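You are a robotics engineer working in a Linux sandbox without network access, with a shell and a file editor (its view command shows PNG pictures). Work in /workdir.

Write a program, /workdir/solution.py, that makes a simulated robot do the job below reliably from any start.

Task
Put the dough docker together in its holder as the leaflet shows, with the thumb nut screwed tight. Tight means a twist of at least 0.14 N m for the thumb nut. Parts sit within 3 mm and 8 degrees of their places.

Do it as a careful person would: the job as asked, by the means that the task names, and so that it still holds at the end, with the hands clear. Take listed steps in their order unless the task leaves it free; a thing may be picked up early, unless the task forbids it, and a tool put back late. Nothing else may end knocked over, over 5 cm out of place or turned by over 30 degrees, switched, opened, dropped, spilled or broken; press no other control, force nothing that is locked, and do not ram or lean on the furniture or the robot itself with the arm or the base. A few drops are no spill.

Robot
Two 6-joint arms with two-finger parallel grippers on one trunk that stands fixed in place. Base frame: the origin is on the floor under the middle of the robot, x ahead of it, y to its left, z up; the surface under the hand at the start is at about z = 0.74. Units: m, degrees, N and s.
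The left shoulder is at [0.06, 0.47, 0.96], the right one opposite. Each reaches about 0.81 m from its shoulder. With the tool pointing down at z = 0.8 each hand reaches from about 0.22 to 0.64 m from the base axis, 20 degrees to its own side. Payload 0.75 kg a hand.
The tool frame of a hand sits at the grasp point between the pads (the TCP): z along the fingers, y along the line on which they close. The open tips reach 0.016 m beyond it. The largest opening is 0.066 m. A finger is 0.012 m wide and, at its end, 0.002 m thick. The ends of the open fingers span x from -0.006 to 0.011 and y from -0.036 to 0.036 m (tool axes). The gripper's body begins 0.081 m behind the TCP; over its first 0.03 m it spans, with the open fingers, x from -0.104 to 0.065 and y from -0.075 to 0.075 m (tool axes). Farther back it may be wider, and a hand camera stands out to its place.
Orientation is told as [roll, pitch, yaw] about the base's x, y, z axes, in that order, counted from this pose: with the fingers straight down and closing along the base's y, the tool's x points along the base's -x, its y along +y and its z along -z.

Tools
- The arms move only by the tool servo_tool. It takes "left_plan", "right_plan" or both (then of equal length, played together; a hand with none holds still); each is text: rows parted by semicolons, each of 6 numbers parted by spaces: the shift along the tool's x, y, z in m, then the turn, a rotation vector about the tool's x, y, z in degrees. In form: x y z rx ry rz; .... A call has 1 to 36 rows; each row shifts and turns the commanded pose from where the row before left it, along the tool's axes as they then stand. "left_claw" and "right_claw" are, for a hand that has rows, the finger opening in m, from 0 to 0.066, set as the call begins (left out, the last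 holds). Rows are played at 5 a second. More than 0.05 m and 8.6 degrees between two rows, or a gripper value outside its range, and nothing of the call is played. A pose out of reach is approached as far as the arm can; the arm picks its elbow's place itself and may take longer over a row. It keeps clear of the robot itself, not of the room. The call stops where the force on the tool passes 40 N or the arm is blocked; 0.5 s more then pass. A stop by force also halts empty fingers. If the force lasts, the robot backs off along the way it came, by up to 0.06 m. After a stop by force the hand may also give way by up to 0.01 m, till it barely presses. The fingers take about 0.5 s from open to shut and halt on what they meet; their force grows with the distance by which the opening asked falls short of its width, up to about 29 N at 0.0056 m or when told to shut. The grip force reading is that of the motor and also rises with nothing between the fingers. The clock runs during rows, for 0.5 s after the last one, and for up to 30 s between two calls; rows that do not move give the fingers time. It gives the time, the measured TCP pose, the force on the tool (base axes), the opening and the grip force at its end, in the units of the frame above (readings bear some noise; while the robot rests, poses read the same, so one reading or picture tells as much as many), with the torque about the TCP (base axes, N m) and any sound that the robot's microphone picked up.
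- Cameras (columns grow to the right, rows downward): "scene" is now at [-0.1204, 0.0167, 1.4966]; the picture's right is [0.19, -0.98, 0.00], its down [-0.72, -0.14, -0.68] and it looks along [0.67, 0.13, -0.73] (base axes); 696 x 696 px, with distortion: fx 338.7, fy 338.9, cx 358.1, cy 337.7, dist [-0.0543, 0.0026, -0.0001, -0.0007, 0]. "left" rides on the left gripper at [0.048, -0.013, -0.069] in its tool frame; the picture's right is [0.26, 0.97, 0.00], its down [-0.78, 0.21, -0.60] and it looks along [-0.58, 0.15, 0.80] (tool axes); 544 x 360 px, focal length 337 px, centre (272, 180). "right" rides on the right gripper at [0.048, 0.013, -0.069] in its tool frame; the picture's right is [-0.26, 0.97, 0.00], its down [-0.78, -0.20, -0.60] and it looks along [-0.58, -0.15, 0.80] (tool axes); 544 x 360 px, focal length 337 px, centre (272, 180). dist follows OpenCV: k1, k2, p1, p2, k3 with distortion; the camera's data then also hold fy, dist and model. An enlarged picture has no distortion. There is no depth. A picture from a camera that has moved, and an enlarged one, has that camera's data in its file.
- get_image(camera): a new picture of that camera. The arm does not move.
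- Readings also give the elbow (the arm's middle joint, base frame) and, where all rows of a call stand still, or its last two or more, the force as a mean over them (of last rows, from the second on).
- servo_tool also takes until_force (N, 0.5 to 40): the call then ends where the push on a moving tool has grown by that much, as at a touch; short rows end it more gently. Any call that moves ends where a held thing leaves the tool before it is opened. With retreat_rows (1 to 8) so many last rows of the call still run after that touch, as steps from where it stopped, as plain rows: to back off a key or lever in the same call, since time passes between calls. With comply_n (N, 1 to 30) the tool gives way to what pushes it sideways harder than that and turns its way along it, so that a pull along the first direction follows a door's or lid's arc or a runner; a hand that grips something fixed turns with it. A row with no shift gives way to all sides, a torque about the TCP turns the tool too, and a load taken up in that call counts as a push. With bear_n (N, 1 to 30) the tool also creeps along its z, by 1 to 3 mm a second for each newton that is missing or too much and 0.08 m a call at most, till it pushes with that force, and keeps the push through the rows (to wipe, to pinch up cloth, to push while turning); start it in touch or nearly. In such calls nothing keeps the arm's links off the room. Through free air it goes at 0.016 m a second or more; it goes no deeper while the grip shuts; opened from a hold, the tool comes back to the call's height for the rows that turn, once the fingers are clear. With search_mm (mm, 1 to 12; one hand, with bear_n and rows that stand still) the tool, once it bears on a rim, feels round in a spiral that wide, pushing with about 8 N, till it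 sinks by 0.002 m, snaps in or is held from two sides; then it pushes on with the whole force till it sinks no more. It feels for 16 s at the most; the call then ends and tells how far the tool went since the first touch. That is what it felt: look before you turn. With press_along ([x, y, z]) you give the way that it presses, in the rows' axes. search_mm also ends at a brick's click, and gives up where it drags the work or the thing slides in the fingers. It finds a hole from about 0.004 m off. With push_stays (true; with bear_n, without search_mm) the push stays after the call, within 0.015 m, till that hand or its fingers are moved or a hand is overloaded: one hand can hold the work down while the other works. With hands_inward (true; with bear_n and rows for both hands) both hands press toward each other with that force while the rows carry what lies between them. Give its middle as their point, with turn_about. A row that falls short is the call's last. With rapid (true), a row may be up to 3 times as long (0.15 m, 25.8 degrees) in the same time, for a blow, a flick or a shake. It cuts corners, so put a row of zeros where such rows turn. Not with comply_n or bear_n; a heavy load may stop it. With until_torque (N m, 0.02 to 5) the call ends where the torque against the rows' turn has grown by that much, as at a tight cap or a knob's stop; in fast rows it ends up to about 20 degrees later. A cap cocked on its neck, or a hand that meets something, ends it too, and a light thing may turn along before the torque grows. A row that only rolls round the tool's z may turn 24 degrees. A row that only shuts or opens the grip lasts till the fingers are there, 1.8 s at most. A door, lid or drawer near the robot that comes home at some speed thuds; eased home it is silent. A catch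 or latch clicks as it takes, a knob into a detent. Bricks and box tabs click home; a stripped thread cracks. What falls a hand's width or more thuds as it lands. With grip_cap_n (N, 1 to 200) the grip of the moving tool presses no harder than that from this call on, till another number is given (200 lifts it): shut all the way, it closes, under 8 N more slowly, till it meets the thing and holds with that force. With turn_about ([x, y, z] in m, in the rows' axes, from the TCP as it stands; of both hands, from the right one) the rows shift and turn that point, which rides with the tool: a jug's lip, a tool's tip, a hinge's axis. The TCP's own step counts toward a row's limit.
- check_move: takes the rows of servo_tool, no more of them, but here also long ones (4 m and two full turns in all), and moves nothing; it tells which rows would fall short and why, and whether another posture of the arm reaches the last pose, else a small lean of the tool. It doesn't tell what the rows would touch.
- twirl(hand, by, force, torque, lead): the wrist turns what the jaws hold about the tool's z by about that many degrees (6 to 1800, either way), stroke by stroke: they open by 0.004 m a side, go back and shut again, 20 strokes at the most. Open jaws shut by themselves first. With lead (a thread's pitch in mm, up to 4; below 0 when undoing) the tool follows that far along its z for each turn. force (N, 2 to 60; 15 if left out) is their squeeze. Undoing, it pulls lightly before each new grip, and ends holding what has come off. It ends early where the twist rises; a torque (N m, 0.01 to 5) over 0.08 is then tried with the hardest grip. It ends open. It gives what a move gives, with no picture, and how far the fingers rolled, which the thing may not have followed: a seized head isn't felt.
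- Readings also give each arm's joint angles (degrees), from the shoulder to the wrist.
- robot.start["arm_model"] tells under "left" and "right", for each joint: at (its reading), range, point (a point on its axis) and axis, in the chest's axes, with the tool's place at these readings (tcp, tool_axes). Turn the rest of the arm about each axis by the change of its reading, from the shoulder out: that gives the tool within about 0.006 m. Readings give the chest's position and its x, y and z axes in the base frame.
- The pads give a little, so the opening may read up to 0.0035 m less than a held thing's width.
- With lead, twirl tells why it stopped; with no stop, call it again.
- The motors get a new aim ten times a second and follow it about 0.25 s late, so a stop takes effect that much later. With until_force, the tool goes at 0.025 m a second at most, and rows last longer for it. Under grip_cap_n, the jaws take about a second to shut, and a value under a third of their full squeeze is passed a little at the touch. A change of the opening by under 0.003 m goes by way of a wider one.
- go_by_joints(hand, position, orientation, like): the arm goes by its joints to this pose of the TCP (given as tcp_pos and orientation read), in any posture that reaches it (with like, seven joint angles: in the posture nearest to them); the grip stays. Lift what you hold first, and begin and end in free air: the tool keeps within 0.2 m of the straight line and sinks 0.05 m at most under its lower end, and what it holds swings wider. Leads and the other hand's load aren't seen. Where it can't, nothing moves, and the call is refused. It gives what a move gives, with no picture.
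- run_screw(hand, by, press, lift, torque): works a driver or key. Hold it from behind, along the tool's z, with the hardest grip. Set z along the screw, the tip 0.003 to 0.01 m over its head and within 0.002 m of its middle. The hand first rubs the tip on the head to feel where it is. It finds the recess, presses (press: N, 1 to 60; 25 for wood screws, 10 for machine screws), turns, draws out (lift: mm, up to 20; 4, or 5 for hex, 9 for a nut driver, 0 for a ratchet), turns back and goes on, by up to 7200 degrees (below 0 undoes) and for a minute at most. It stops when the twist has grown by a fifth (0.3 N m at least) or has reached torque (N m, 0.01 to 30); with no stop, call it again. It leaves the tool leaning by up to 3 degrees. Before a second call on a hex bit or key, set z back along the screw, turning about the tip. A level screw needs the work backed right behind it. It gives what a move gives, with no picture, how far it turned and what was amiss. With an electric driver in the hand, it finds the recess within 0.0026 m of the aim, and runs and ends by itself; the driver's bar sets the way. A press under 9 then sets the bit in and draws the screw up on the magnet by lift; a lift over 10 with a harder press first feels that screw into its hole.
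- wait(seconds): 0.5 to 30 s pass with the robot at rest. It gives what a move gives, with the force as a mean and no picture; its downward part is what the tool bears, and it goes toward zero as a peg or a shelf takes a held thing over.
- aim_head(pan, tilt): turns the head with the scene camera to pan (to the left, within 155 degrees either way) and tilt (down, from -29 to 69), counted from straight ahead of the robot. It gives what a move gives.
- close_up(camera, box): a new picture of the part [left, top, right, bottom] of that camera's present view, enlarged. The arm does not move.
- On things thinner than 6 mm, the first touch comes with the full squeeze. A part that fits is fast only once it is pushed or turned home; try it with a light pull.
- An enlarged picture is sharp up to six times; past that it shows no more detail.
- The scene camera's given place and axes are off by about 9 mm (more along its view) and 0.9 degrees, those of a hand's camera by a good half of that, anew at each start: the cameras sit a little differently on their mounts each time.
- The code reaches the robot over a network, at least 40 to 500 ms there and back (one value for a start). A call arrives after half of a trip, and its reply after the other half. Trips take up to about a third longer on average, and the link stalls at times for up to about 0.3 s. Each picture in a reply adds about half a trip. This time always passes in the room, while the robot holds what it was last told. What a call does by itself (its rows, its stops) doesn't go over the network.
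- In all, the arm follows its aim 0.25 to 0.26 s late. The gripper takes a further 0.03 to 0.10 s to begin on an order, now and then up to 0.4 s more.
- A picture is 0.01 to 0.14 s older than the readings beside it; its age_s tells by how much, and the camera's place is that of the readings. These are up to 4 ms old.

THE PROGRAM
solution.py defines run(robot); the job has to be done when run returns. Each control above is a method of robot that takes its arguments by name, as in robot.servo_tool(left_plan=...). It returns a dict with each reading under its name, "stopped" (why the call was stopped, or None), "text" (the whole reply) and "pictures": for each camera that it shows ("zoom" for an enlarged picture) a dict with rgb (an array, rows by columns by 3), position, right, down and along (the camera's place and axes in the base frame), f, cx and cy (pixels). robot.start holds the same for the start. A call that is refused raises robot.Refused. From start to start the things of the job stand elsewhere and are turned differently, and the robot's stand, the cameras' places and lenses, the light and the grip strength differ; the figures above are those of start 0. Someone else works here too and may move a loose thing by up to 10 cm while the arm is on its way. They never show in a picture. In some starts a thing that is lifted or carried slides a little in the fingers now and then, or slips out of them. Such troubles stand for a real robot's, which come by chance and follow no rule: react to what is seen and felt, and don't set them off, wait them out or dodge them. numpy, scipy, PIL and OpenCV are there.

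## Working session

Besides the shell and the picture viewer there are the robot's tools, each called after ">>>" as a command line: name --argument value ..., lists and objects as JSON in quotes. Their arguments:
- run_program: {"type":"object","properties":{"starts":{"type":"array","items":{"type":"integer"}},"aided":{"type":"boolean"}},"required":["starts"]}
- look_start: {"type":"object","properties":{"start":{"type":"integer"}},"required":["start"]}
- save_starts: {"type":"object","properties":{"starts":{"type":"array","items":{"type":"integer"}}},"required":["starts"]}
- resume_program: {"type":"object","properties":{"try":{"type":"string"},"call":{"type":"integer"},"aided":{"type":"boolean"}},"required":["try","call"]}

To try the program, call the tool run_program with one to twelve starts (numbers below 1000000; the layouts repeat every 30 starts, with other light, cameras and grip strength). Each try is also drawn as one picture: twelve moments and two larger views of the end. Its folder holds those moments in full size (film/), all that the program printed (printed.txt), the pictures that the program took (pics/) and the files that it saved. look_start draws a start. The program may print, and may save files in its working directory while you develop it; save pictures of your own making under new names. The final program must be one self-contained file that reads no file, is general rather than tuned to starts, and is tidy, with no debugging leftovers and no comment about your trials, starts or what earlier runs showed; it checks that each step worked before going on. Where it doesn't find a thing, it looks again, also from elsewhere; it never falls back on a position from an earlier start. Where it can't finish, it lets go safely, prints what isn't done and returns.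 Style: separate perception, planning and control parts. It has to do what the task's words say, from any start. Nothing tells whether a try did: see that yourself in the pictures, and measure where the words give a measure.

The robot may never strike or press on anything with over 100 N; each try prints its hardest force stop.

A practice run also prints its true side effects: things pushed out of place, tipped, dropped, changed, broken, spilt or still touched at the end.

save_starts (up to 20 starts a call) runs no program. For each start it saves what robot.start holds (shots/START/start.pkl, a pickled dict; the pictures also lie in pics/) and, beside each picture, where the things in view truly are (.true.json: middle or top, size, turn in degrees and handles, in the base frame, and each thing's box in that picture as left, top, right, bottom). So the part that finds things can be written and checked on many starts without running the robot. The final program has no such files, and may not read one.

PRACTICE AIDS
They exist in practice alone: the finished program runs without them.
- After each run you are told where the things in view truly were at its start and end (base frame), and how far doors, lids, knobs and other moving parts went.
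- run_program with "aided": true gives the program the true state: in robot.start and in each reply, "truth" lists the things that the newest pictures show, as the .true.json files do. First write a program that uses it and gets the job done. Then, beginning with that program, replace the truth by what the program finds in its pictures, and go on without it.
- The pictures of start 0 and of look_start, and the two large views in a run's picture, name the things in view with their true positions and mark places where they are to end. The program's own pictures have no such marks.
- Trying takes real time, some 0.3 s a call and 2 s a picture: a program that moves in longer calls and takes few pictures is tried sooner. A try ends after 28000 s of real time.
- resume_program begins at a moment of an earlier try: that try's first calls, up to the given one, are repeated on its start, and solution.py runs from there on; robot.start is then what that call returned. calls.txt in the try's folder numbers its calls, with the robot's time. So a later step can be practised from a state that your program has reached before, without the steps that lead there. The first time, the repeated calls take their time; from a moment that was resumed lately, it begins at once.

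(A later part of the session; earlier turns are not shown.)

```bash
cd /workdir && cat dev/src/20_outline.py dev/src/22_shapes.py
```

```text
# ======================================================================================
# Perception: pictures, and fitting the outlines of known shapes to their edges
# ======================================================================================

class View:
    """A picture with its camera; the camera's frame has x to the right, y down and z along the view."""

    def __init__(self, picture, pose):
        self.rgb = np.asarray(picture["rgb"])
        self.pose = pose
        self.f = picture["f"]
        self.centre = vec(picture["cx"], picture["cy"])
        self.size = vec(self.rgb.shape[1], self.rgb.shape[0])
        self.distortion = picture["dist"][:2] if "dist" in picture else (0.0, 0.0)
        self._channels = {}

    @staticmethod
    def given_pose(picture):
        axes = np.array([picture["right"], picture["down"], picture["along"]]).T
        return Pose(np.array(picture["position"], float), Rotation.from_matrix(axes).as_matrix())

    def project(self, points):
        local = self.pose.into(points)
        xy = local[..., :2] / np.maximum(local[..., 2:], 1e-4)
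        r2 = np.minimum((xy ** 2).sum(-1, keepdims=True), 4.0)
        return self.centre + self.f * xy * (1 + self.distortion[0] * r2 + self.distortion[1] * r2 ** 2)

    def ray(self, pixel):
        xy = (np.asarray(pixel) - self.centre) / self.f
        return unit(self.pose.R @ vec(xy[0], xy[1], 1))

    def scale(self, point):
        """Pixels to a metre at that point."""
        return self.f / max(self.pose.into(point)[2], 1e-3)

    def shows(self, pixels, border=3.0):
        return ((pixels > border) & (pixels < self.size - border)).all(-1)

    def channel(self, name):
        if name not in self._channels:
            r, g, b = self.rgb.astype(np.float32).transpose(2, 0, 1)
            self._channels[name] = {"grey": (r + g + b) / 3, "red": r - (g + b) / 2, "blue": b - r}[name]
        return self._channels[name]


def sample(image, pixels):
    """The image's values at pixel places given as an array of rows by columns by two."""
    place = (pixels - 0.5).astype(np.float32)
    return cv2.remap(image, place[..., 0], place[..., 1], cv2.INTER_LINEAR, borderMode=cv2.BORDER_REPLICATE)


@dataclass
class Outline:
    """Points on the edges of a shape. A sign of 1 means that the picture's value falls outward, 0 either way."""
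    points: np.ndarray
    tangents: np.ndarray
    outward: np.ndarray
    signs: np.ndarray
    groups: np.ndarray

    @staticmethod
    def of(points, tangents, outward, sign, group):
        n = len(points)
        return Outline(points, np.broadcast_to(tangents, (n, 3)), np.broadcast_to(outward, (n, 3)),
                       np.full(n, sign), np.full(n, group, object))

    @staticmethod
    def joined(outlines):
        return Outline(*[np.concatenate(x) for x in zip(*[vars(o).values() for o in outlines])])

    def where(self, keep):
        return Outline(*[x[keep] for x in vars(self).values()])

    def seen(self, view, pose):
        """The points' pixels and the outward normals there."""
        pixels = view.project(pose.out(self.points))
        along = unit(view.project(pose.out(self.points + 1e-4 * self.tangents)) - pixels)
        out = view.project(pose.out(self.points + 1e-4 * self.outward)) - pixels
        normals = np.stack([-along[:, 1], along[:, 0]], 1)
        return pixels, normals * np.where((normals * out).sum(1) < 0, -1, 1)[:, None]


def circle(radius, z, count, sign, group):
    out = radial(np.arange(count) * 2 * np.pi / count)
    return Outline.of(radius * out + z * UP, np.cross(UP, out), out, sign, group)


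def line(a, b, outward, count, sign, group):
    return Outline.of(np.linspace(a, b, count), unit(b - a), outward, sign, group)


def rod_sides(a, b, radius_a, radius_b, eye, count, sign, group):
    """The two flanks of a round rod from a to b, as seen from the eye."""
    axis = unit(b - a)
    off = eye - a - axis * ((eye - a) @ axis)
    if norm(off) < 1.2 * max(radius_a, radius_b):
        return line(a, b, EX, 0, sign, group)
    lean = (radius_a + radius_b) / 2 / norm(off)
    outs = [unit(off) * lean + side * np.cross(axis, unit(off)) * np.sqrt(1 - lean ** 2) for side in (1, -1)]
    return Outline.joined([line(a + radius_a * o, b + radius_b * o, o, count, sign, group) for o in outs])


def facing(outline, eye, least=0.0, most=1.0):
    """Those points of a circle whose outward direction faces the eye by a cosine in that range."""
    toward = unit((eye - outline.points) * vec(1, 1, 0))
    cosine = (toward * outline.outward).sum(1)
    return outline.where((cosine >= least) & (cosine <= most))


def find_edges(image, pixels, normals, signs, reach, blur):
    """For each point, the way along its normal to the best edge within reach, and that edge's contrast."""
    steps = np.arange(-np.ceil(reach + 3 * blur), np.ceil(reach + 3 * blur) + 0.1, 0.5)
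    across = np.stack([normals[:, 1], -normals[:, 0]], 1)
    places = pixels[:, None] + steps[None, :, None] * normals[:, None]
    profile = np.mean([sample(image, places + k * blur * across[:, None]) for k in (-1.5, -0.5, 0.5, 1.5)], 0)
    slope = -gaussian_filter1d(profile, 2 * blur, axis=1, order=1, mode="nearest") * 5 * blur
    slope = np.where(signs[:, None] == 0, np.abs(slope), slope * signs[:, None])
    peaks = (slope >= np.roll(slope, 1, 1)) & (slope > np.roll(slope, -1, 1)) & (np.abs(steps) <= reach)
    merit = peaks * np.sqrt(np.maximum(slope, 0)) * np.exp(-0.7 * (steps / reach) ** 2)
    best = np.clip(merit.argmax(1), 1, len(steps) - 2)
    rows = np.arange(len(best))
    before, at, after = slope[rows, best - 1], slope[rows, best], slope[rows, best + 1]
    fine = np.clip(0.5 * (before - after) / np.minimum(before - 2 * at + after, -1e-6), -1, 1)
    return steps[best] + 0.5 * fine, np.where(merit[rows, best] > 0, at, 0.0)


@dataclass
class Fit:
    """A fitted pose, the share of the outline that lies on edges, and the same by group."""
    pose: Pose
    support: float
    groups: dict
    covariance: np.ndarray = None


FAINT_EDGE = 4.0


def visible_outline(view, shape, pose, hidden):
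    outline = shape(pose.into(view.pose.p))
    pixels, normals = outline.seen(view, pose)
    keep = view.shows(pixels)
    if hidden is not None:
        keep &= ~hidden(view, pixels)
    return outline.where(keep), pixels[keep], normals[keep]


def fit_outline(views, shape, channel, pose, spread, reaches, prior=None, pivot=None, hidden=None, tolerance=0.3 * MM):
    """Move a shape from `pose` till its outline lies on the edges of all views.

    shape(eye) gives the outline as seen from a point in its own frame. spread holds how far the shift and
    the turn (about `pivot`) may plausibly be from `prior`; reaches are the search distances, pass by pass.
    """
    prior = prior or pose
    pivot = prior.p if pivot is None else pivot
    stiffness = np.diag(1 / np.asarray(spread, float) ** 2)
    fit = Fit(pose, 0.0, {})
    for reach in reaches:
        centre = pose.out(prior.into(pivot))
        rows, gaps, contrast, groups, slack = [], [], [], [], []
        for view in views:
            outline, pixels, normals = visible_outline(view, shape, pose, hidden)
            if len(pixels) < 6:
                continue
            points = pose.out(outline.points)
            scale = view.scale(points.mean(0))
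            blur = np.clip(0.13 * MM * scale, 0.8, 2.0)
            offsets, strength = find_edges(view.channel(channel), pixels, normals, outline.signs,
                                           max(reach * scale, 1.5), blur)
            drift = np.stack([((view.project(points + 1e-5 * e) - pixels) * normals).sum(1) for e in np.eye(3)], 1)
            drift /= 1e-5 * scale
            rows.append(np.hstack([drift, np.cross(points - centre, drift)]))
            gaps.append(offsets / scale)
            contrast.append(strength)
            groups.append(outline.groups)
            slack.append(np.full(len(pixels), max(tolerance, 0.8 / scale)))
        if not rows:
            return fit
        rows, gaps, contrast, groups, slack = map(np.concatenate, (rows, gaps, contrast, groups, slack))
        trust = contrast ** 2 / (contrast ** 2 + (2 * FAINT_EDGE) ** 2)
        state = np.r_[centre - pivot, rotvec(pose.R @ prior.R.T)]
        step = np.zeros(6)
        for width in (reach, reach / 2, reach / 3, reach / 4):
            weight = trust / (1 + ((gaps - rows @ step) / np.maximum(width, slack / 2)) ** 2) ** 2 / slack ** 2
            information = rows.T @ (weight[:, None] * rows) + stiffness
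            step = np.linalg.solve(information, rows.T @ (weight * gaps) - stiffness @ state)
        pose = pose.turned(turn(step[3:]), centre).shifted(step[:3])
        on_edge = (np.abs(gaps - rows @ step) < slack) & (contrast > FAINT_EDGE)
        fit = Fit(pose, float(on_edge.mean()), {g: float(on_edge[groups == g].mean()) for g in set(groups)},
                  np.linalg.inv(information))
    return fit


def slide_outline(view, shape, channel, poses, radius, grain, hidden=None, faint=6.0):
    """Slide each posed outline over the picture, within `radius`; give (score, pose) of its best place."""
    scale = view.scale(poses[0].p)
    pitch = max(grain * scale, 1.0)
    smooth = cv2.GaussianBlur(view.channel(channel), (0, 0), max(pitch, 0.8))
    slope = np.stack([cv2.Sobel(smooth, cv2.CV_32F, *d, scale=-max(pitch, 0.8) * 2.5 / 8) for d in ((1, 0), (0, 1))], -1)
    slope /= np.sqrt((slope ** 2).sum(-1, keepdims=True) + faint ** 2)
    slope[:2] = slope[-2:] = slope[:, :2] = slope[:, -2:] = 0
    steps = np.arange(-np.ceil(radius * scale / pitch), np.ceil(radius * scale / pitch) + 1) * pitch
    shifts = np.stack(np.meshgrid(steps, steps), -1).reshape(-1, 2)
    shifts = shifts[np.hypot(*shifts.T) <= radius * scale + pitch]
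    found = []
    for pose in poses:
        outline, pixels, normals = visible_outline(view, shape, pose, hidden)
        if len(pixels) < 6:
            continue
        scores = []
        for block in np.array_split(shifts, 1 + len(shifts) // 4000):
            g = sample(slope, pixels[None] + block[:, None])
            across = g[..., 0] * normals[:, 0] + g[..., 1] * normals[:, 1]
            along = g[..., 0] * normals[:, 1] - g[..., 1] * normals[:, 0]
            agree = np.where(outline.signs == 0, across ** 2 - along ** 2,
                             np.maximum(across * outline.signs, -0.3) * np.abs(across) - 0.3 * along ** 2)
            scores.append(agree.mean(1))
        scores = np.concatenate(scores)
        middle = pose.out(outline.points).mean(0)
        shift = view.pose.R[:, :2] @ shifts[scores.argmax()] / view.scale(middle)
        found.append((float(scores.max()), pose.shifted(shift)))
    return sorted(found, key=lambda item: -item[0])


# ---- The outlines of the things ------------------------------------------------------

def finger_corners(opening, side):
    """Corners of one finger: the two at its end on the pad, the one at its back, and the same 50 mm up."""
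    y = opening / 2 / MM
    corners = vec((6.75, y, 16), (-3.06, y, 16), (6.75, y + 2, 16),
                  (24.4, y + 4.8, -34), (-20.7, y + 4.8, -34), (17.0, y + 23.2, -34))
    return corners * vec(1, side, 1) * MM


def fingers_shape(opening):
    def shape(eye):
        edges = []
        for side in (1, -1):
            front, rear, back, _, rear_up, back_up = finger_corners(opening, side)
            edges += [line(front + 0.1 * (rear - front), front + 0.9 * (rear - front), UP - side * EY, 12, -1, side),
                      line(rear + 0.04 * (rear_up - rear), rear + 0.6 * (rear_up - rear), -side * EY, 14, -1, side),
                      line(back + 0.04 * (back_up - back), back + 0.5 * (back_up - back), EX + UP, 14, -1, side)]
        return Outline.joined(edges)
    return shape


def bore_outline(top, eye):
    steep = (eye[2] - top) > 1.1 * np.hypot(eye[0], eye[1])
    inner = circle(BORE_RADIUS, top - 1 * MM, 32, -1, "bore")
    if steep:
        return inner
    return Outline.joined([facing(inner, eye, -1, 0), facing(circle(BORE_RADIUS + MM, top, 32, -1, "bore"), eye, 0.5)])


def ring_shape(kind):
    def shape(eye):
        r, top = kind.radius, kind.height / 2
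        oblique = np.hypot(eye[0], eye[1]) > 2.5 * r
        edges = [circle(r - 0.1 * MM, top - 0.3 * MM, 64, 1, "rim"), bore_outline(top, eye)]
        if oblique:
            edges.append(facing(circle(r, -top + 0.4 * MM, 48, 1, "foot"), eye, 0.2))
        return Outline.joined(edges)
    return shape


def wheel_shape(eye):
    top = WHEEL.height / 2
    edges = [circle(HUB_RADIUS - 0.2 * MM, top, 72, 1, "rim"), bore_outline(top, eye)]
    for out in radial(np.arange(12) * WHEEL.period):
        pin = Outline.joined([rod_sides(19 * MM * out, 26.5 * MM * out, 2.6 * MM, 1.7 * MM, eye, 4, 0, "pins")])
        at_top = pin.points + (eye - pin.points) * ((top - pin.points[:, 2:]) / (eye[2] - pin.points[:, 2:]))
        edges.append(pin.where(np.hypot(at_top[:, 0], at_top[:, 1]) > HUB_RADIUS + 0.5 * MM))
    return Outline.joined(edges)
```

```bash
cd /workdir && cat dev/lib.py dev/vis.py dev/fing2.py
```

```text
import numpy as np, cv2, pickle, os
from scipy.spatial.transform import Rotation as Rot
np.set_printoptions(precision=4,suppress=True,linewidth=160)
R0=np.diag([-1.,1,-1])
def ori2R(o): return Rot.from_euler('xyz',o,degrees=True).as_matrix()@R0
def R2ori(R): return Rot.from_matrix(R@R0).as_euler('xyz',degrees=True)
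def toolR(az,tilt,flip=False):
    R=Rot.from_euler('z',az,degrees=True).as_matrix()@Rot.from_euler('y',-tilt,degrees=True).as_matrix()@R0
    return R@np.diag([-1.,-1,1]) if flip else R
def rows(p0,Ra,p1,Rb,n=None,step=0.04,rv=None):
    if rv is None: rv=Rot.from_matrix(Ra.T@Rb).as_rotvec()
    if n is None: n=int(max(1,np.ceil(np.linalg.norm(p1-p0)/step),np.ceil(np.degrees(np.linalg.norm(rv))/8)))
    rv=rv/n
    out=[];R=Ra
    for i in range(n):
        d=R.T@(p1-p0)/n
        out.append(' '.join('%.6f'%v for v in [*d,*np.degrees(rv)]))
        R=R@Rot.from_rotvec(rv).as_matrix()
    return out
def pix(c,p):
    d=np.array(p)-c['position']
    return c['cx']+c['f']*(d@c['right'])/(d@c['along']),c['cy']+c['f']*(d@c['down'])/(d@c['along'])
class Dev:
    def __init__(s,robot):
        s.robot=robot; s.r=robot.start; s.log=[]; s.n=0
        s.cmd={h:s.pose(h) for h in('left','right')}
    def call(s,name,tag='',**k):
        r=getattr(s.robot,name)(**k); s.n+=1
        if 'left_tcp_pos' in r: s.r=r
        e={a:b for a,b in r.items() if a!='pictures'}
        e['cams']={c:{a:b for a,b in p.items() if a!='rgb'} for c,p in r.get('pictures',{}).items()}
        s.log.append(dict(n=s.n,name=name,tag=tag,args=k,reply=e,state={a:b for a,b in s.r.items() if a not in('pictures','text','truth')}))
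        for c,p in r.get('pictures',{}).items(): cv2.imwrite('n%03d.png'%s.n,p['rgb'][...,::-1])
        s.log[-1]['cmd']=dict(s.cmd)
        pickle.dump(s.log,open('log.pkl','wb'))
        return r
    def pose(s,h): return np.array(s.r[h+'_tcp_pos']),ori2R(s.r[h+'_orientation'])
    def show(s,h,t=''):
        r=s.r; print(s.n,t,h,r['time'],r[h+'_tcp_pos'],r[h+'_orientation'],'F',r[h+'_force'],'T',r[h+'_torque'],'w',r[h+'_width'],r[h+'_gripper_force'],'q',r[h+'_joint angles'],r['stopped'] or '',file=open('trace.txt','a'))
    def go(s,h,p,R,step=0.04,hold=0,claw=None,**k):
        p0,Ra=s.cmd[h]; s.cmd[h]=(np.array(p,float),R)
        rr=rows(p0,Ra,np.array(p,float),R,step=step)+['0 0 0 0 0 0']*hold
        if claw is not None: k[h+'_claw']=claw
        while rr:
            r=s.call('servo_tool',**{h+'_plan':';'.join(rr[:36])},**k); rr=rr[36:]
        s.show(h,'go'); return r
    def step(s,h,d,n=1,hold=0,claw=None,rv=(0,0,0),**k):
        p0,Ra=s.cmd[h]; s.cmd[h]=(p0+np.array(d),Rot.from_rotvec(np.radians(rv)).as_matrix()@Ra)
        rr=rows(p0,Ra,p0+np.array(d),None,n=n,rv=Ra.T@np.radians(rv))+['0 0 0 0 0 0']*hold
        if claw is not None: k[h+'_claw']=claw
        r=s.call('servo_tool',**{h+'_plan':';'.join(rr)},**k); s.show(h,'step'); return r
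    def pic(s,cam,tag=''): return s.call('get_image',tag,camera=cam)['pictures'][cam]
    def zoom(s,cam,u,v,w,tag=''):
        h=w if cam=='scene' else w*360/544
        return s.call('close_up',tag,camera=cam,box=[int(round(x)) for x in(u-w/2,v-h/2,u+w/2,v+h/2)])['pictures']['zoom']
L1,L2,L3=.306,.300,.2
def rz(a): return Rot.from_euler('z',a).as_matrix()
def ry(a): return Rot.from_euler('y',a).as_matrix()
def SH(h): return np.array([.06,.47 if h=='left' else -.47,.96])
def ik(h,p,R):
    w=p-L3*R[:,2]-SH(h);q0=np.arctan2(w[1],w[0]);r=np.hypot(w[0],w[1]);D=np.linalg.norm(w)
    e=np.arccos(np.clip((D*D-L1*L1-L2*L2)/(2*L1*L2),-1,1))
    q1=np.arctan2(r,w[2])-np.arctan2(L2*np.sin(e),L1+L2*np.cos(e))
    M=(rz(q0)@ry(q1+e)).T@R
    q3,q4,q5=Rot.from_matrix(M).as_euler('ZYZ')
    return np.array([q0,q1,e,q3,q4,q5])
def fk(h,q):
    A=rz(q[0])@ry(q[1]);B=A@ry(q[2]);C=B@rz(q[3])@ry(q[4])@rz(q[5])
    return SH(h)+L1*A[:,2]+L2*B[:,2]+L3*C[:,2],C
import glob,pickle,sys
for f in sorted(glob.glob('/workdir/dev/src/*.py')): exec(compile(open(f).read(),f,'exec'))
np.set_printoptions(precision=4,suppress=True,linewidth=160)
def draw(view,shape,pose,crop=None,hidden=None,size=400,im=None,gamma=.8):
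    o,P,N=visible_outline(view,shape,pose,hidden)
    if crop is None:
        lo,hi=P.min(0),P.max(0);c=(lo+hi)/2;w=(hi-lo).max()*1.25
    else: c,w=crop
    k=size/w;M=np.array([[k,0,size/2-k*c[0]+(k-1)/2],[0,k,size/2-k*c[1]+(k-1)/2]])
    if im is None:
        im=cv2.warpAffine(np.ascontiguousarray(view.rgb[...,::-1]),M,(size,size),flags=cv2.INTER_CUBIC);im=(255*(im/255.)**gamma).astype(np.uint8)
    for p in P:
        q=(p-c)*k+size/2-.5;cv2.circle(im,(int(q[0]*16),int(q[1]*16)),20,(0,255,0),-1,cv2.LINE_AA,4)
    return im
def label(im,t,row=0):
    cv2.putText(im,t,(3,13+14*row),0,.45,(0,0,0),3,cv2.LINE_AA);cv2.putText(im,t,(3,13+14*row),0,.45,(0,255,255),1,cv2.LINE_AA);return im
def sheet(ims,cols,out='/tmp/a.png'):
    while len(ims)%cols: ims=ims+[np.zeros_like(ims[0])]
    cv2.imwrite(out,np.vstack([np.hstack(ims[i:i+cols]) for i in range(0,len(ims),cols)]))
def residuals(view,shape,channel,pose,reach=.8*MM):
    o,P,N=visible_outline(view,shape,pose,None);s=view.scale(pose.p)
    d,c=find_edges(view.channel(channel),P,N,o.signs,reach*s,np.clip(.13*MM*s,.8,2))
    return {g:(round(float(np.median(d[(o.groups==g)&(c>4)])/s/MM),2),int(np.median(c[o.groups==g]))) for g in set(o.groups) if ((o.groups==g)&(c>4)).any()}
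import sys; sys.path.insert(0,'dev')
from fing import *
fp=np.array([.0095,-.002,.002,.33,.15,.12,.33,0])
data=[]
for s in range(20):
    for h in('left','right'): data.append((mount(S[s],h),[(S[s]['pictures'][h]['rgb'],S[s][h+'_width'])]))
L=[e for e in pickle.load(open('runs/004_start0/log.pkl','rb')) if e['tag']=='finger']
data[0]=(data[0][0],[(cv2.imread(f"runs/004_start0/n{e['n']:03d}.png"),e['state']['left_width']) for e in L[:4]])
def feat(im): return np.log(cv2.GaussianBlur(im.max(2).astype(np.float32),(0,0),.7)+25)
X=[]
for cam,ims in data:
    im,w=ims[0];g=cv2.GaussianBlur(feat(im),(0,0),1.5);best=(-9,0)
    for dz in np.arange(-.009,.0091,.003):
        x0=np.r_[cam[1][:,2]*dz,0,0,0]
        P,N=pts(adj(cam,x0),fp,w)
        sh=np.mgrid[-45:46:1.5,-45:46:1.5].reshape(2,-1).T
        Q=(P[None]+sh[:,None]).astype(np.float32);Nn=(N*4).astype(np.float32)
        a=cv2.remap(g,*(Q+Nn).transpose(2,0,1),1,borderMode=1);b=cv2.remap(g,*(Q-Nn).transpose(2,0,1),1,borderMode=1)
        sc=np.clip(a-b,-.3,.6).mean(1)-np.clip(b-np.log(55),0,1).mean(1);k=sc.argmax()
        if sc[k]>best[0]: best=(sc[k],x0-np.r_[cam[1][:,:2]@sh[k]*.094/cam[2],0,0,0])
    X.append(best[1])
X=np.array(X)
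for it,reach in enumerate([10,8,5,4,3,3]):
    M=[]
    for i,(cam,ims) in enumerate(data):
        for im,w in ims:
            P,N=pts(adj(cam,X[i]),fp,w);o,b=edges(contour(im),P,N,reach)
            M.append((i,w,P+o[:,None]*N,b>1.0))
    def res(z):
        f=z[:8];Xx=z[8:].reshape(-1,6);r=[]
        for i,w,T,ok in M:
            P,N=pts(adj(data[i][0],Xx[i]),f,w);r.append(((P-T)*N).sum(1)*ok/.3)
        return np.r_[np.concatenate(r),(Xx/([.003]*3+[.005]*3)).ravel()*.5]
    from scipy.sparse import lil_matrix
    Sp=lil_matrix((72*len(M)+X.size,8+X.size),dtype=int)
    for k,m in enumerate(M): Sp[72*k:72*k+72,:8]=1;Sp[72*k:72*k+72,8+6*m[0]:14+6*m[0]]=1
    for k in range(X.size):Sp[72*len(M)+k,8+k]=1
    from scipy.optimize._numdiff import approx_derivative,group_columns
    g=group_columns(Sp);z=np.r_[fp,X.ravel()]
    for k in range(4):
        r=res(z);w=1/np.sqrt(1+(r/(reach/2))**2);w[-X.size:]=1
        J=approx_derivative(res,z,sparsity=(Sp,g),abs_step=1e-7,method='2-point').toarray()*w[:,None]
        z-=np.linalg.solve(J.T@J+np.eye(len(z))*1e-1,J.T@(w*r))
    fp=z[:8];X=z[8:].reshape(-1,6)
    print(np.round(fp,5).tolist(),np.median(abs(r[r!=0]))*.3)
print(X.mean(0)*1000,X.std(0)*1000,abs(X).max(0)*1000);print(X[:2])
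print(np.round([np.median(abs(r[72*k:72*k+72]))*.3 for k in range(len(M))],2))
pickle.dump((fp,X),open('dev/fing.pkl','wb'))
```

View /workdir/start0/pics/000_scene.png

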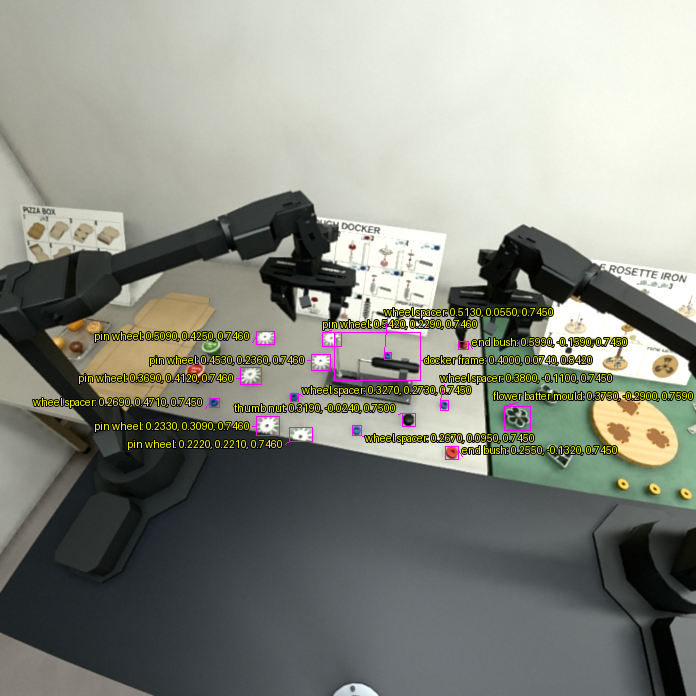

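```bash
cd /workdir && cat dev/dims.py dev/e5.py dev/mont.py; cat shots/0/pics/*scene.true.json | head -80
```

```text
exec(open('/workdir/dev/vis.py').read())
import json
run='runs/006_start0';L={e['n']:e for e in pickle.load(open(run+'/log.pkl','rb'))};x=pickle.load(open('dev/scenecal0.pkl','rb'))
T=json.load(open('shots/0/pics/000_scene.true.json'))['things'];ims=[]
for n in range(6,12):
    c=dict(L[n]['reply']['cams']['zoom']);c['rgb']=cv2.imread(run+'/n%03d.png'%n)[...,::-1];g=View.given_pose(c);v=View(c,Pose(g.p+x[:3],turn(x[3:])@g.R))
    for t in T:
        K=[k for k in KINDS[:3] if k.name==t['name']]
        if not K or not v.shows(v.project(vec(*t['centre'])),80): continue
        k=K[0];sh=wheel_shape if k is WHEEL else ring_shape(k)
        s=slide_outline(v,sh,k.channel,[Pose(vec(*t['centre']),rot_z(a*DEG)) for a in range(0,30,5)],.005,.5*MM)
        f=fit_outline([v],sh,k.channel,s[0][1],[.003,.003,.0002,.001,.001,.2],[1.5*MM,MM,.7*MM,.7*MM])
        print(k.name,round(s[0][0],2),np.round((f.pose.p-t['centre'])/MM,1),round(wrap(f.pose.yaw/DEG-t['yaw'],30),1),round(f.support,2),residuals(v,sh,k.channel,f.pose))
        ims.append(draw(v,sh,f.pose,size=260))
sheet(ims[:12],6)
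def run(robot):
    d=Dev(robot)
    def goq(h,q,n=1,hold=0,tag=''):
        p0,Ra=d.cmd[h];p,R=fk(h,q);d.cmd[h]=(p,R)
        d.call('servo_tool',tag,**{h+'_plan':';'.join(rows(p0,Ra,p,R,n=n)+['0 0 0 0 0 0']*hold)})
    d.go('right',[.3,-.45,1.05],toolR(0,0))
    for P,R in [([.45,.12,1.0],toolR(-40,25)),([.35,.33,.84],toolR(-25,25)),([.66,.42,.86],toolR(-5,25))]:
        d.go('left',[P[0],P[1],1.0],R);d.go('left',P,R)
        d.call('go_by_joints',hand='left',position=P,orientation=list(R2ori(R)))
        q=ik('left',np.array(P),R);A=np.radians([.1,.3,.2,.2,.2,.2])
        goq('left',q-A*8,3);goq('left',q+A*8,3,tag='r')
        for k in list(range(7,-9,-1))+list(range(-7,9)): goq('left',q+A*k,tag='r')
        goq('left',q-A*8,3,tag='r');goq('left',q-A*8,3,tag='r');goq('left',q+A*8,2,tag='r');goq('left',q+A*8,3,tag='r')
        d.go('left',[P[0],P[1],1.0],R)
import sys
from PIL import Image, ImageDraw
def mont(files,cols,out='/tmp/a.png',scale=1.0):
    ims=[Image.open(f).convert('RGB') for f in files]
    w=int(max(i.width for i in ims)*scale);h=int(max(i.height for i in ims)*scale)
    rows=(len(ims)+cols-1)//cols
    M=Image.new('RGB',(w*cols,h*rows))
    for k,(f,i) in enumerate(zip(files,ims)):
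        i=i.resize((int(i.width*scale),int(i.height*scale)),Image.LANCZOS)
        ImageDraw.Draw(i).text((3,3),f.split('/')[-1],fill=(255,0,255))
        M.paste(i,(w*(k%cols),h*(k//cols)))
    M.save(out)
if __name__=='__main__':
    mont(sys.argv[4:],int(sys.argv[2]),sys.argv[1],float(sys.argv[3]))
{"time_s": 0.0, "things": [{"name": "end bush", "centre": [0.599, -0.159, 0.745], "size": [0.028, 0.027, 0.011], "yaw": 2.0, "tilt": 0, "foot_top_z": [0.74, 0.751], "box": [458, 341, 468, 349]}, {"name": "pin wheel", "centre": [0.222, 0.221, 0.746], "size": [0.056, 0.056, 0.012], "yaw": -2.0, "tilt": 0, "foot_top_z": [0.74, 0.752], "box": [289, 427, 312, 441]}, {"name": "wheel spacer", "centre": [0.269, 0.471, 0.745], "size": [0.021, 0.02, 0.01], "yaw": 8.0, "tilt": 0, "foot_top_z": [0.74, 0.75], "box": [209, 398, 219, 407]}, {"name": "pin wheel", "centre": [0.369, 0.412, 0.746], "size": [0.056, 0.056, 0.012], "yaw": 83.0, "tilt": 0, "foot_top_z": [0.74, 0.752], "box": [240, 367, 261, 384]}, {"name": "wheel spacer", "centre": [0.327, 0.273, 0.745], "size": [0.021, 0.02, 0.01], "yaw": -48.0, "tilt": 0, "foot_top_z": [0.74, 0.75], "box": [290, 393, 298, 401]}, {"name": "pin wheel", "centre": [0.453, 0.236, 0.746], "size": [0.056, 0.056, 0.012], "yaw": 40.0, "tilt": 0, "foot_top_z": [0.74, 0.752], "box": [311, 354, 330, 370]}, {"name": "wheel spacer", "centre": [0.38, -0.11, 0.745], "size": [0.021, 0.02, 0.01], "yaw": 77.0, "tilt": 0, "foot_top_z": [0.74, 0.75], "box": [440, 400, 448, 410]}, {"name": "pin wheel", "centre": [0.509, 0.425, 0.746], "size": [0.056, 0.056, 0.012], "yaw": -175.0, "tilt": 0, "foot_top_z": [0.74, 0.752], "box": [256, 331, 274, 344]}, {"name": "wheel spacer", "centre": [0.267, 0.095, 0.745], "size": [0.021, 0.02, 0.01], "yaw": -99.0, "tilt": 0, "foot_top_z":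 [0.74, 0.75], "box": [352, 425, 361, 435]}, {"name": "pin wheel", "centre": [0.542, 0.229, 0.746], "size": [0.056, 0.056, 0.012], "yaw": 96.0, "tilt": 0, "foot_top_z": [0.74, 0.752], "box": [322, 332, 341, 346]}, {"name": "wheel spacer", "centre": [0.513, 0.055, 0.745], "size": [0.021, 0.02, 0.01], "yaw": 0.0, "tilt": 0, "foot_top_z": [0.74, 0.75], "box": [384, 352, 391, 359]}, {"name": "pin wheel", "centre": [0.233, 0.309, 0.746], "size": [0.056, 0.056, 0.012], "yaw": -74.0, "tilt": 0, "foot_top_z": [0.74, 0.752], "box": [256, 416, 279, 435]}, {"name": "end bush", "centre": [0.255, -0.132, 0.745], "size": [0.028, 0.027, 0.011], "yaw": -15.0, "tilt": 0, "foot_top_z": [0.74, 0.751], "box": [445, 446, 458, 459]}, {"name": "thumb nut", "centre": [0.319, -0.024, 0.75], "size": [0.03, 0.029, 0.02], "yaw": -105.0, "tilt": 0, "foot_top_z": [0.74, 0.76], "box": [402, 413, 415, 426]}, {"name": "docker frame", "centre": [0.4, 0.074, 0.842], "size": [0.208, 0.026, 0.181], "yaw": -90.0, "tilt": 0, "foot_top_z": [0.752, 0.933], "box": [334, 332, 420, 380]}, {"name": "flower batter mould", "centre": [0.375, -0.29, 0.759], "size": [0.055, 0.053, 0.038], "yaw": -110.0, "tilt": 0, "foot_top_z": [0.74, 0.778], "box": [504, 406, 530, 430]}]}
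```

```bash
cd /workdir && python3 dev/mont.py /tmp/a.png 3 0.85 $(ls runs/006_start0/n0{1[4-9],2[0-9],3[0-2]}.png 2>/dev/null | head -12) && cat dev/e3.py
```

```text
def run(robot):
    d=Dev(robot)
    d.go('right',[.3,-.4,1.05],toolR(0,0))
    d.call('aim_head',pan=12,tilt=25)
    c=d.pic('scene')
    P=np.array([.36,.14,1.25])
    v=P-c['position']; v/=np.linalg.norm(v)
    z=np.array([0.25,-1,0]); z-=v*(z@v); z/=np.linalg.norm(z)
    R=np.array([-v,np.cross(z,-v),z]).T
    d.go('left',P,toolR(-40,50))
    for a in [0,45,90,135,180,270]:
        Rr=R@Rot.from_euler('z',a if a<200 else a-360,degrees=True).as_matrix()
        if a==270: d.go('left',P,R@Rot.from_euler('z',45,degrees=True).as_matrix())
        d.go('left',P,Rr,hold=2)
        u,w=pix(c,P-z*.1); d.zoom('scene',u,w,240,'grip')
```

View /tmp/a.png

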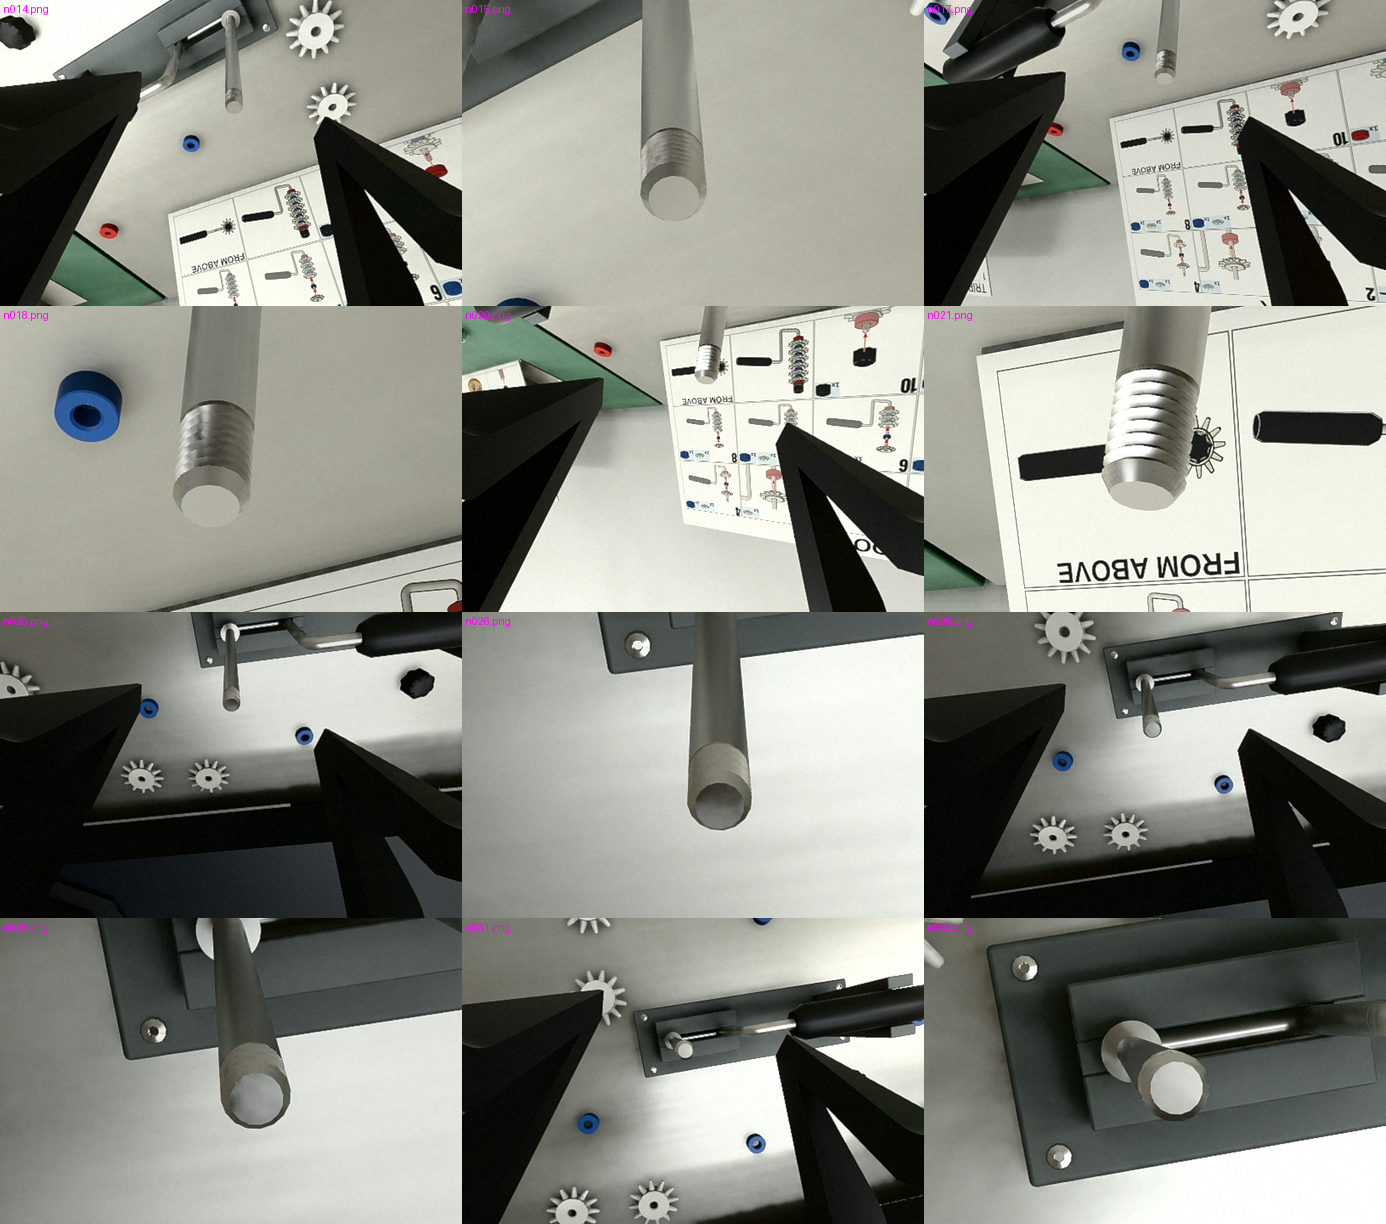

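```bash
cd /workdir && df -h . | tail -1 && ls runs/006_start0 runs/006_start0/pics | head -70 | tr '\n' ' ' && cat dev/e4.py && python3 - <<'E'
import pickle
L=pickle.load(open('runs/006_start0/log.pkl','rb'))
for e in L: print(e['n'],e['name'],e['tag'],end=' | ')
print(L[12]['reply'].keys()); print(L[12]['reply']['left_tcp_pos'],L[12]['reply']['left_orientation'])
E
python3 dev/mont.py /tmp/a.png 2 1.2 runs/003_start0/pics/0{49,52,66,70}*.png
```

```text
/dev/vda        252G  1.6G   80G   2% /
runs/006_start0: calls.txt film film.png log.pkl n004.png n005.png n006.png n007.png n008.png n009.png n010.png n011.png n014.png n015.png n017.png n018.png n020.png n021.png n025.png n026.png n028.png n029.png n031.png n032.png pics printed.txt solution.py trace.txt  runs/006_start0/pics: 000_left.json 000_left.png 000_right.json 000_right.png 000_scene.json 000_scene.png 005_scene.json 005_scene.png 006_zoom.json 006_zoom.png 007_zoom.json 007_zoom.png 008_zoom.json 008_zoom.png 009_zoom.json 009_zoom.png 010_zoom.json 010_zoom.png 011_zoom.json 011_zoom.png 012_zoom.json 012_zoom.png 015_left.json 015_left.png 016_zoom.json 016_zoom.png 019_left.json 019_left.png 020_zoom.json 020_zoom.png 022_left.json 022_left.png 023_zoom.json 023_zoom.png 028_left.json 028_left.png 029_zoom.json 029_zoom.png 031_left.json def run(robot):
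    d=Dev(robot)
    d.go('right',[.3,-.5,1.05],toolR(0,0)); d.go('left',[.3,.55,1.05],toolR(0,0))
    d.call('aim_head',pan=12,tilt=55)
    c=d.pic('scene')
    u,v=pix(c,[.42,.15,.75]); d.zoom('scene',u,v,340,'all')
    for P in [[.4,.074,.83],[.3,.35,.75],[.3,-.07,.75],[.5,.33,.75],[.5,-.1,.75],[.27,.15,.75]]:
        u,v=pix(c,P); d.zoom('scene',u,v,116,'tile')
    ax=np.array([.4,.174,.933])
    d.go('left',[.33,.25,1.05],toolR(-40,0))
    for az,tilt,off in [(-40,0,[0,0,.035]),(-40,25,[0,0,.035]),(-40,45,[0,0,.03])]:
        d.go('left',ax+off,toolR(az,tilt),hold=2); c=d.pic('left','ax'); u,v=pix(c,ax); d.zoom('left',u,v-15,150,'axz')
    d.go('left',ax+[0,0,.08],toolR(-40,0));d.go('left',ax+[0,0,.08],toolR(-130,0))
    for az,tilt,off in [(-20,0,[0,0,.035]),(-20,15,[0,0,.035]),(-20,30,[0,0,.035])]:
        d.go('left',ax+off,toolR(az,tilt,True),hold=2); c=d.pic('left','ax'); u,v=pix(c,ax); d.zoom('left',u,v-15,150,'axz')
    p,R=d.pose('left')
    for k in range(2):
        r=d.call('go_by_joints',hand='left',position=list(p+[0,0,.02*k]),orientation=list(R2ori(R))); d.show('left','gbj')
        print(r['text'][-300:],p,R2ori(R),file=open('trace.txt','a'))
1 servo_tool  | 2 servo_tool  | 3 aim_head  | 4 get_image  | 5 close_up all | 6 close_up tile | 7 close_up tile | 8 close_up tile | 9 close_up tile | 10 close_up tile | 11 close_up tile | 12 servo_tool  | 13 servo_tool  | 14 get_image ax | 15 close_up axz | 16 servo_tool  | 17 get_image ax | 18 close_up axz | 19 servo_tool  | 20 get_image ax | 21 close_up axz | 22 servo_tool  | 23 servo_tool  | 24 servo_tool  | 25 get_image ax | 26 close_up axz | 27 servo_tool  | 28 get_image ax | 29 close_up axz | 30 servo_tool  | 31 get_image ax | 32 close_up axz | 33 go_by_joints  | 34 go_by_joints  | dict_keys(['stopped', 'text',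 'time', 'left_tcp_pos', 'left_orientation', 'left_force', 'left_mean force', 'left_torque', 'left_width', 'left_gripper_force', 'left_joint angles', 'left_elbow', 'right_tcp_pos', 'right_orientation', 'right_force', 'right_mean force', 'right_torque', 'right_width', 'right_gripper_force', 'right_joint angles', 'right_elbow', "left joints allow a turn about the tool's z of", 'chest position', 'chest axes', 'head pan, tilt', 'truth', 'cams'])
[0.3936, 0.1741, 0.9682] [-0.3, 0.0, -40.0]
```

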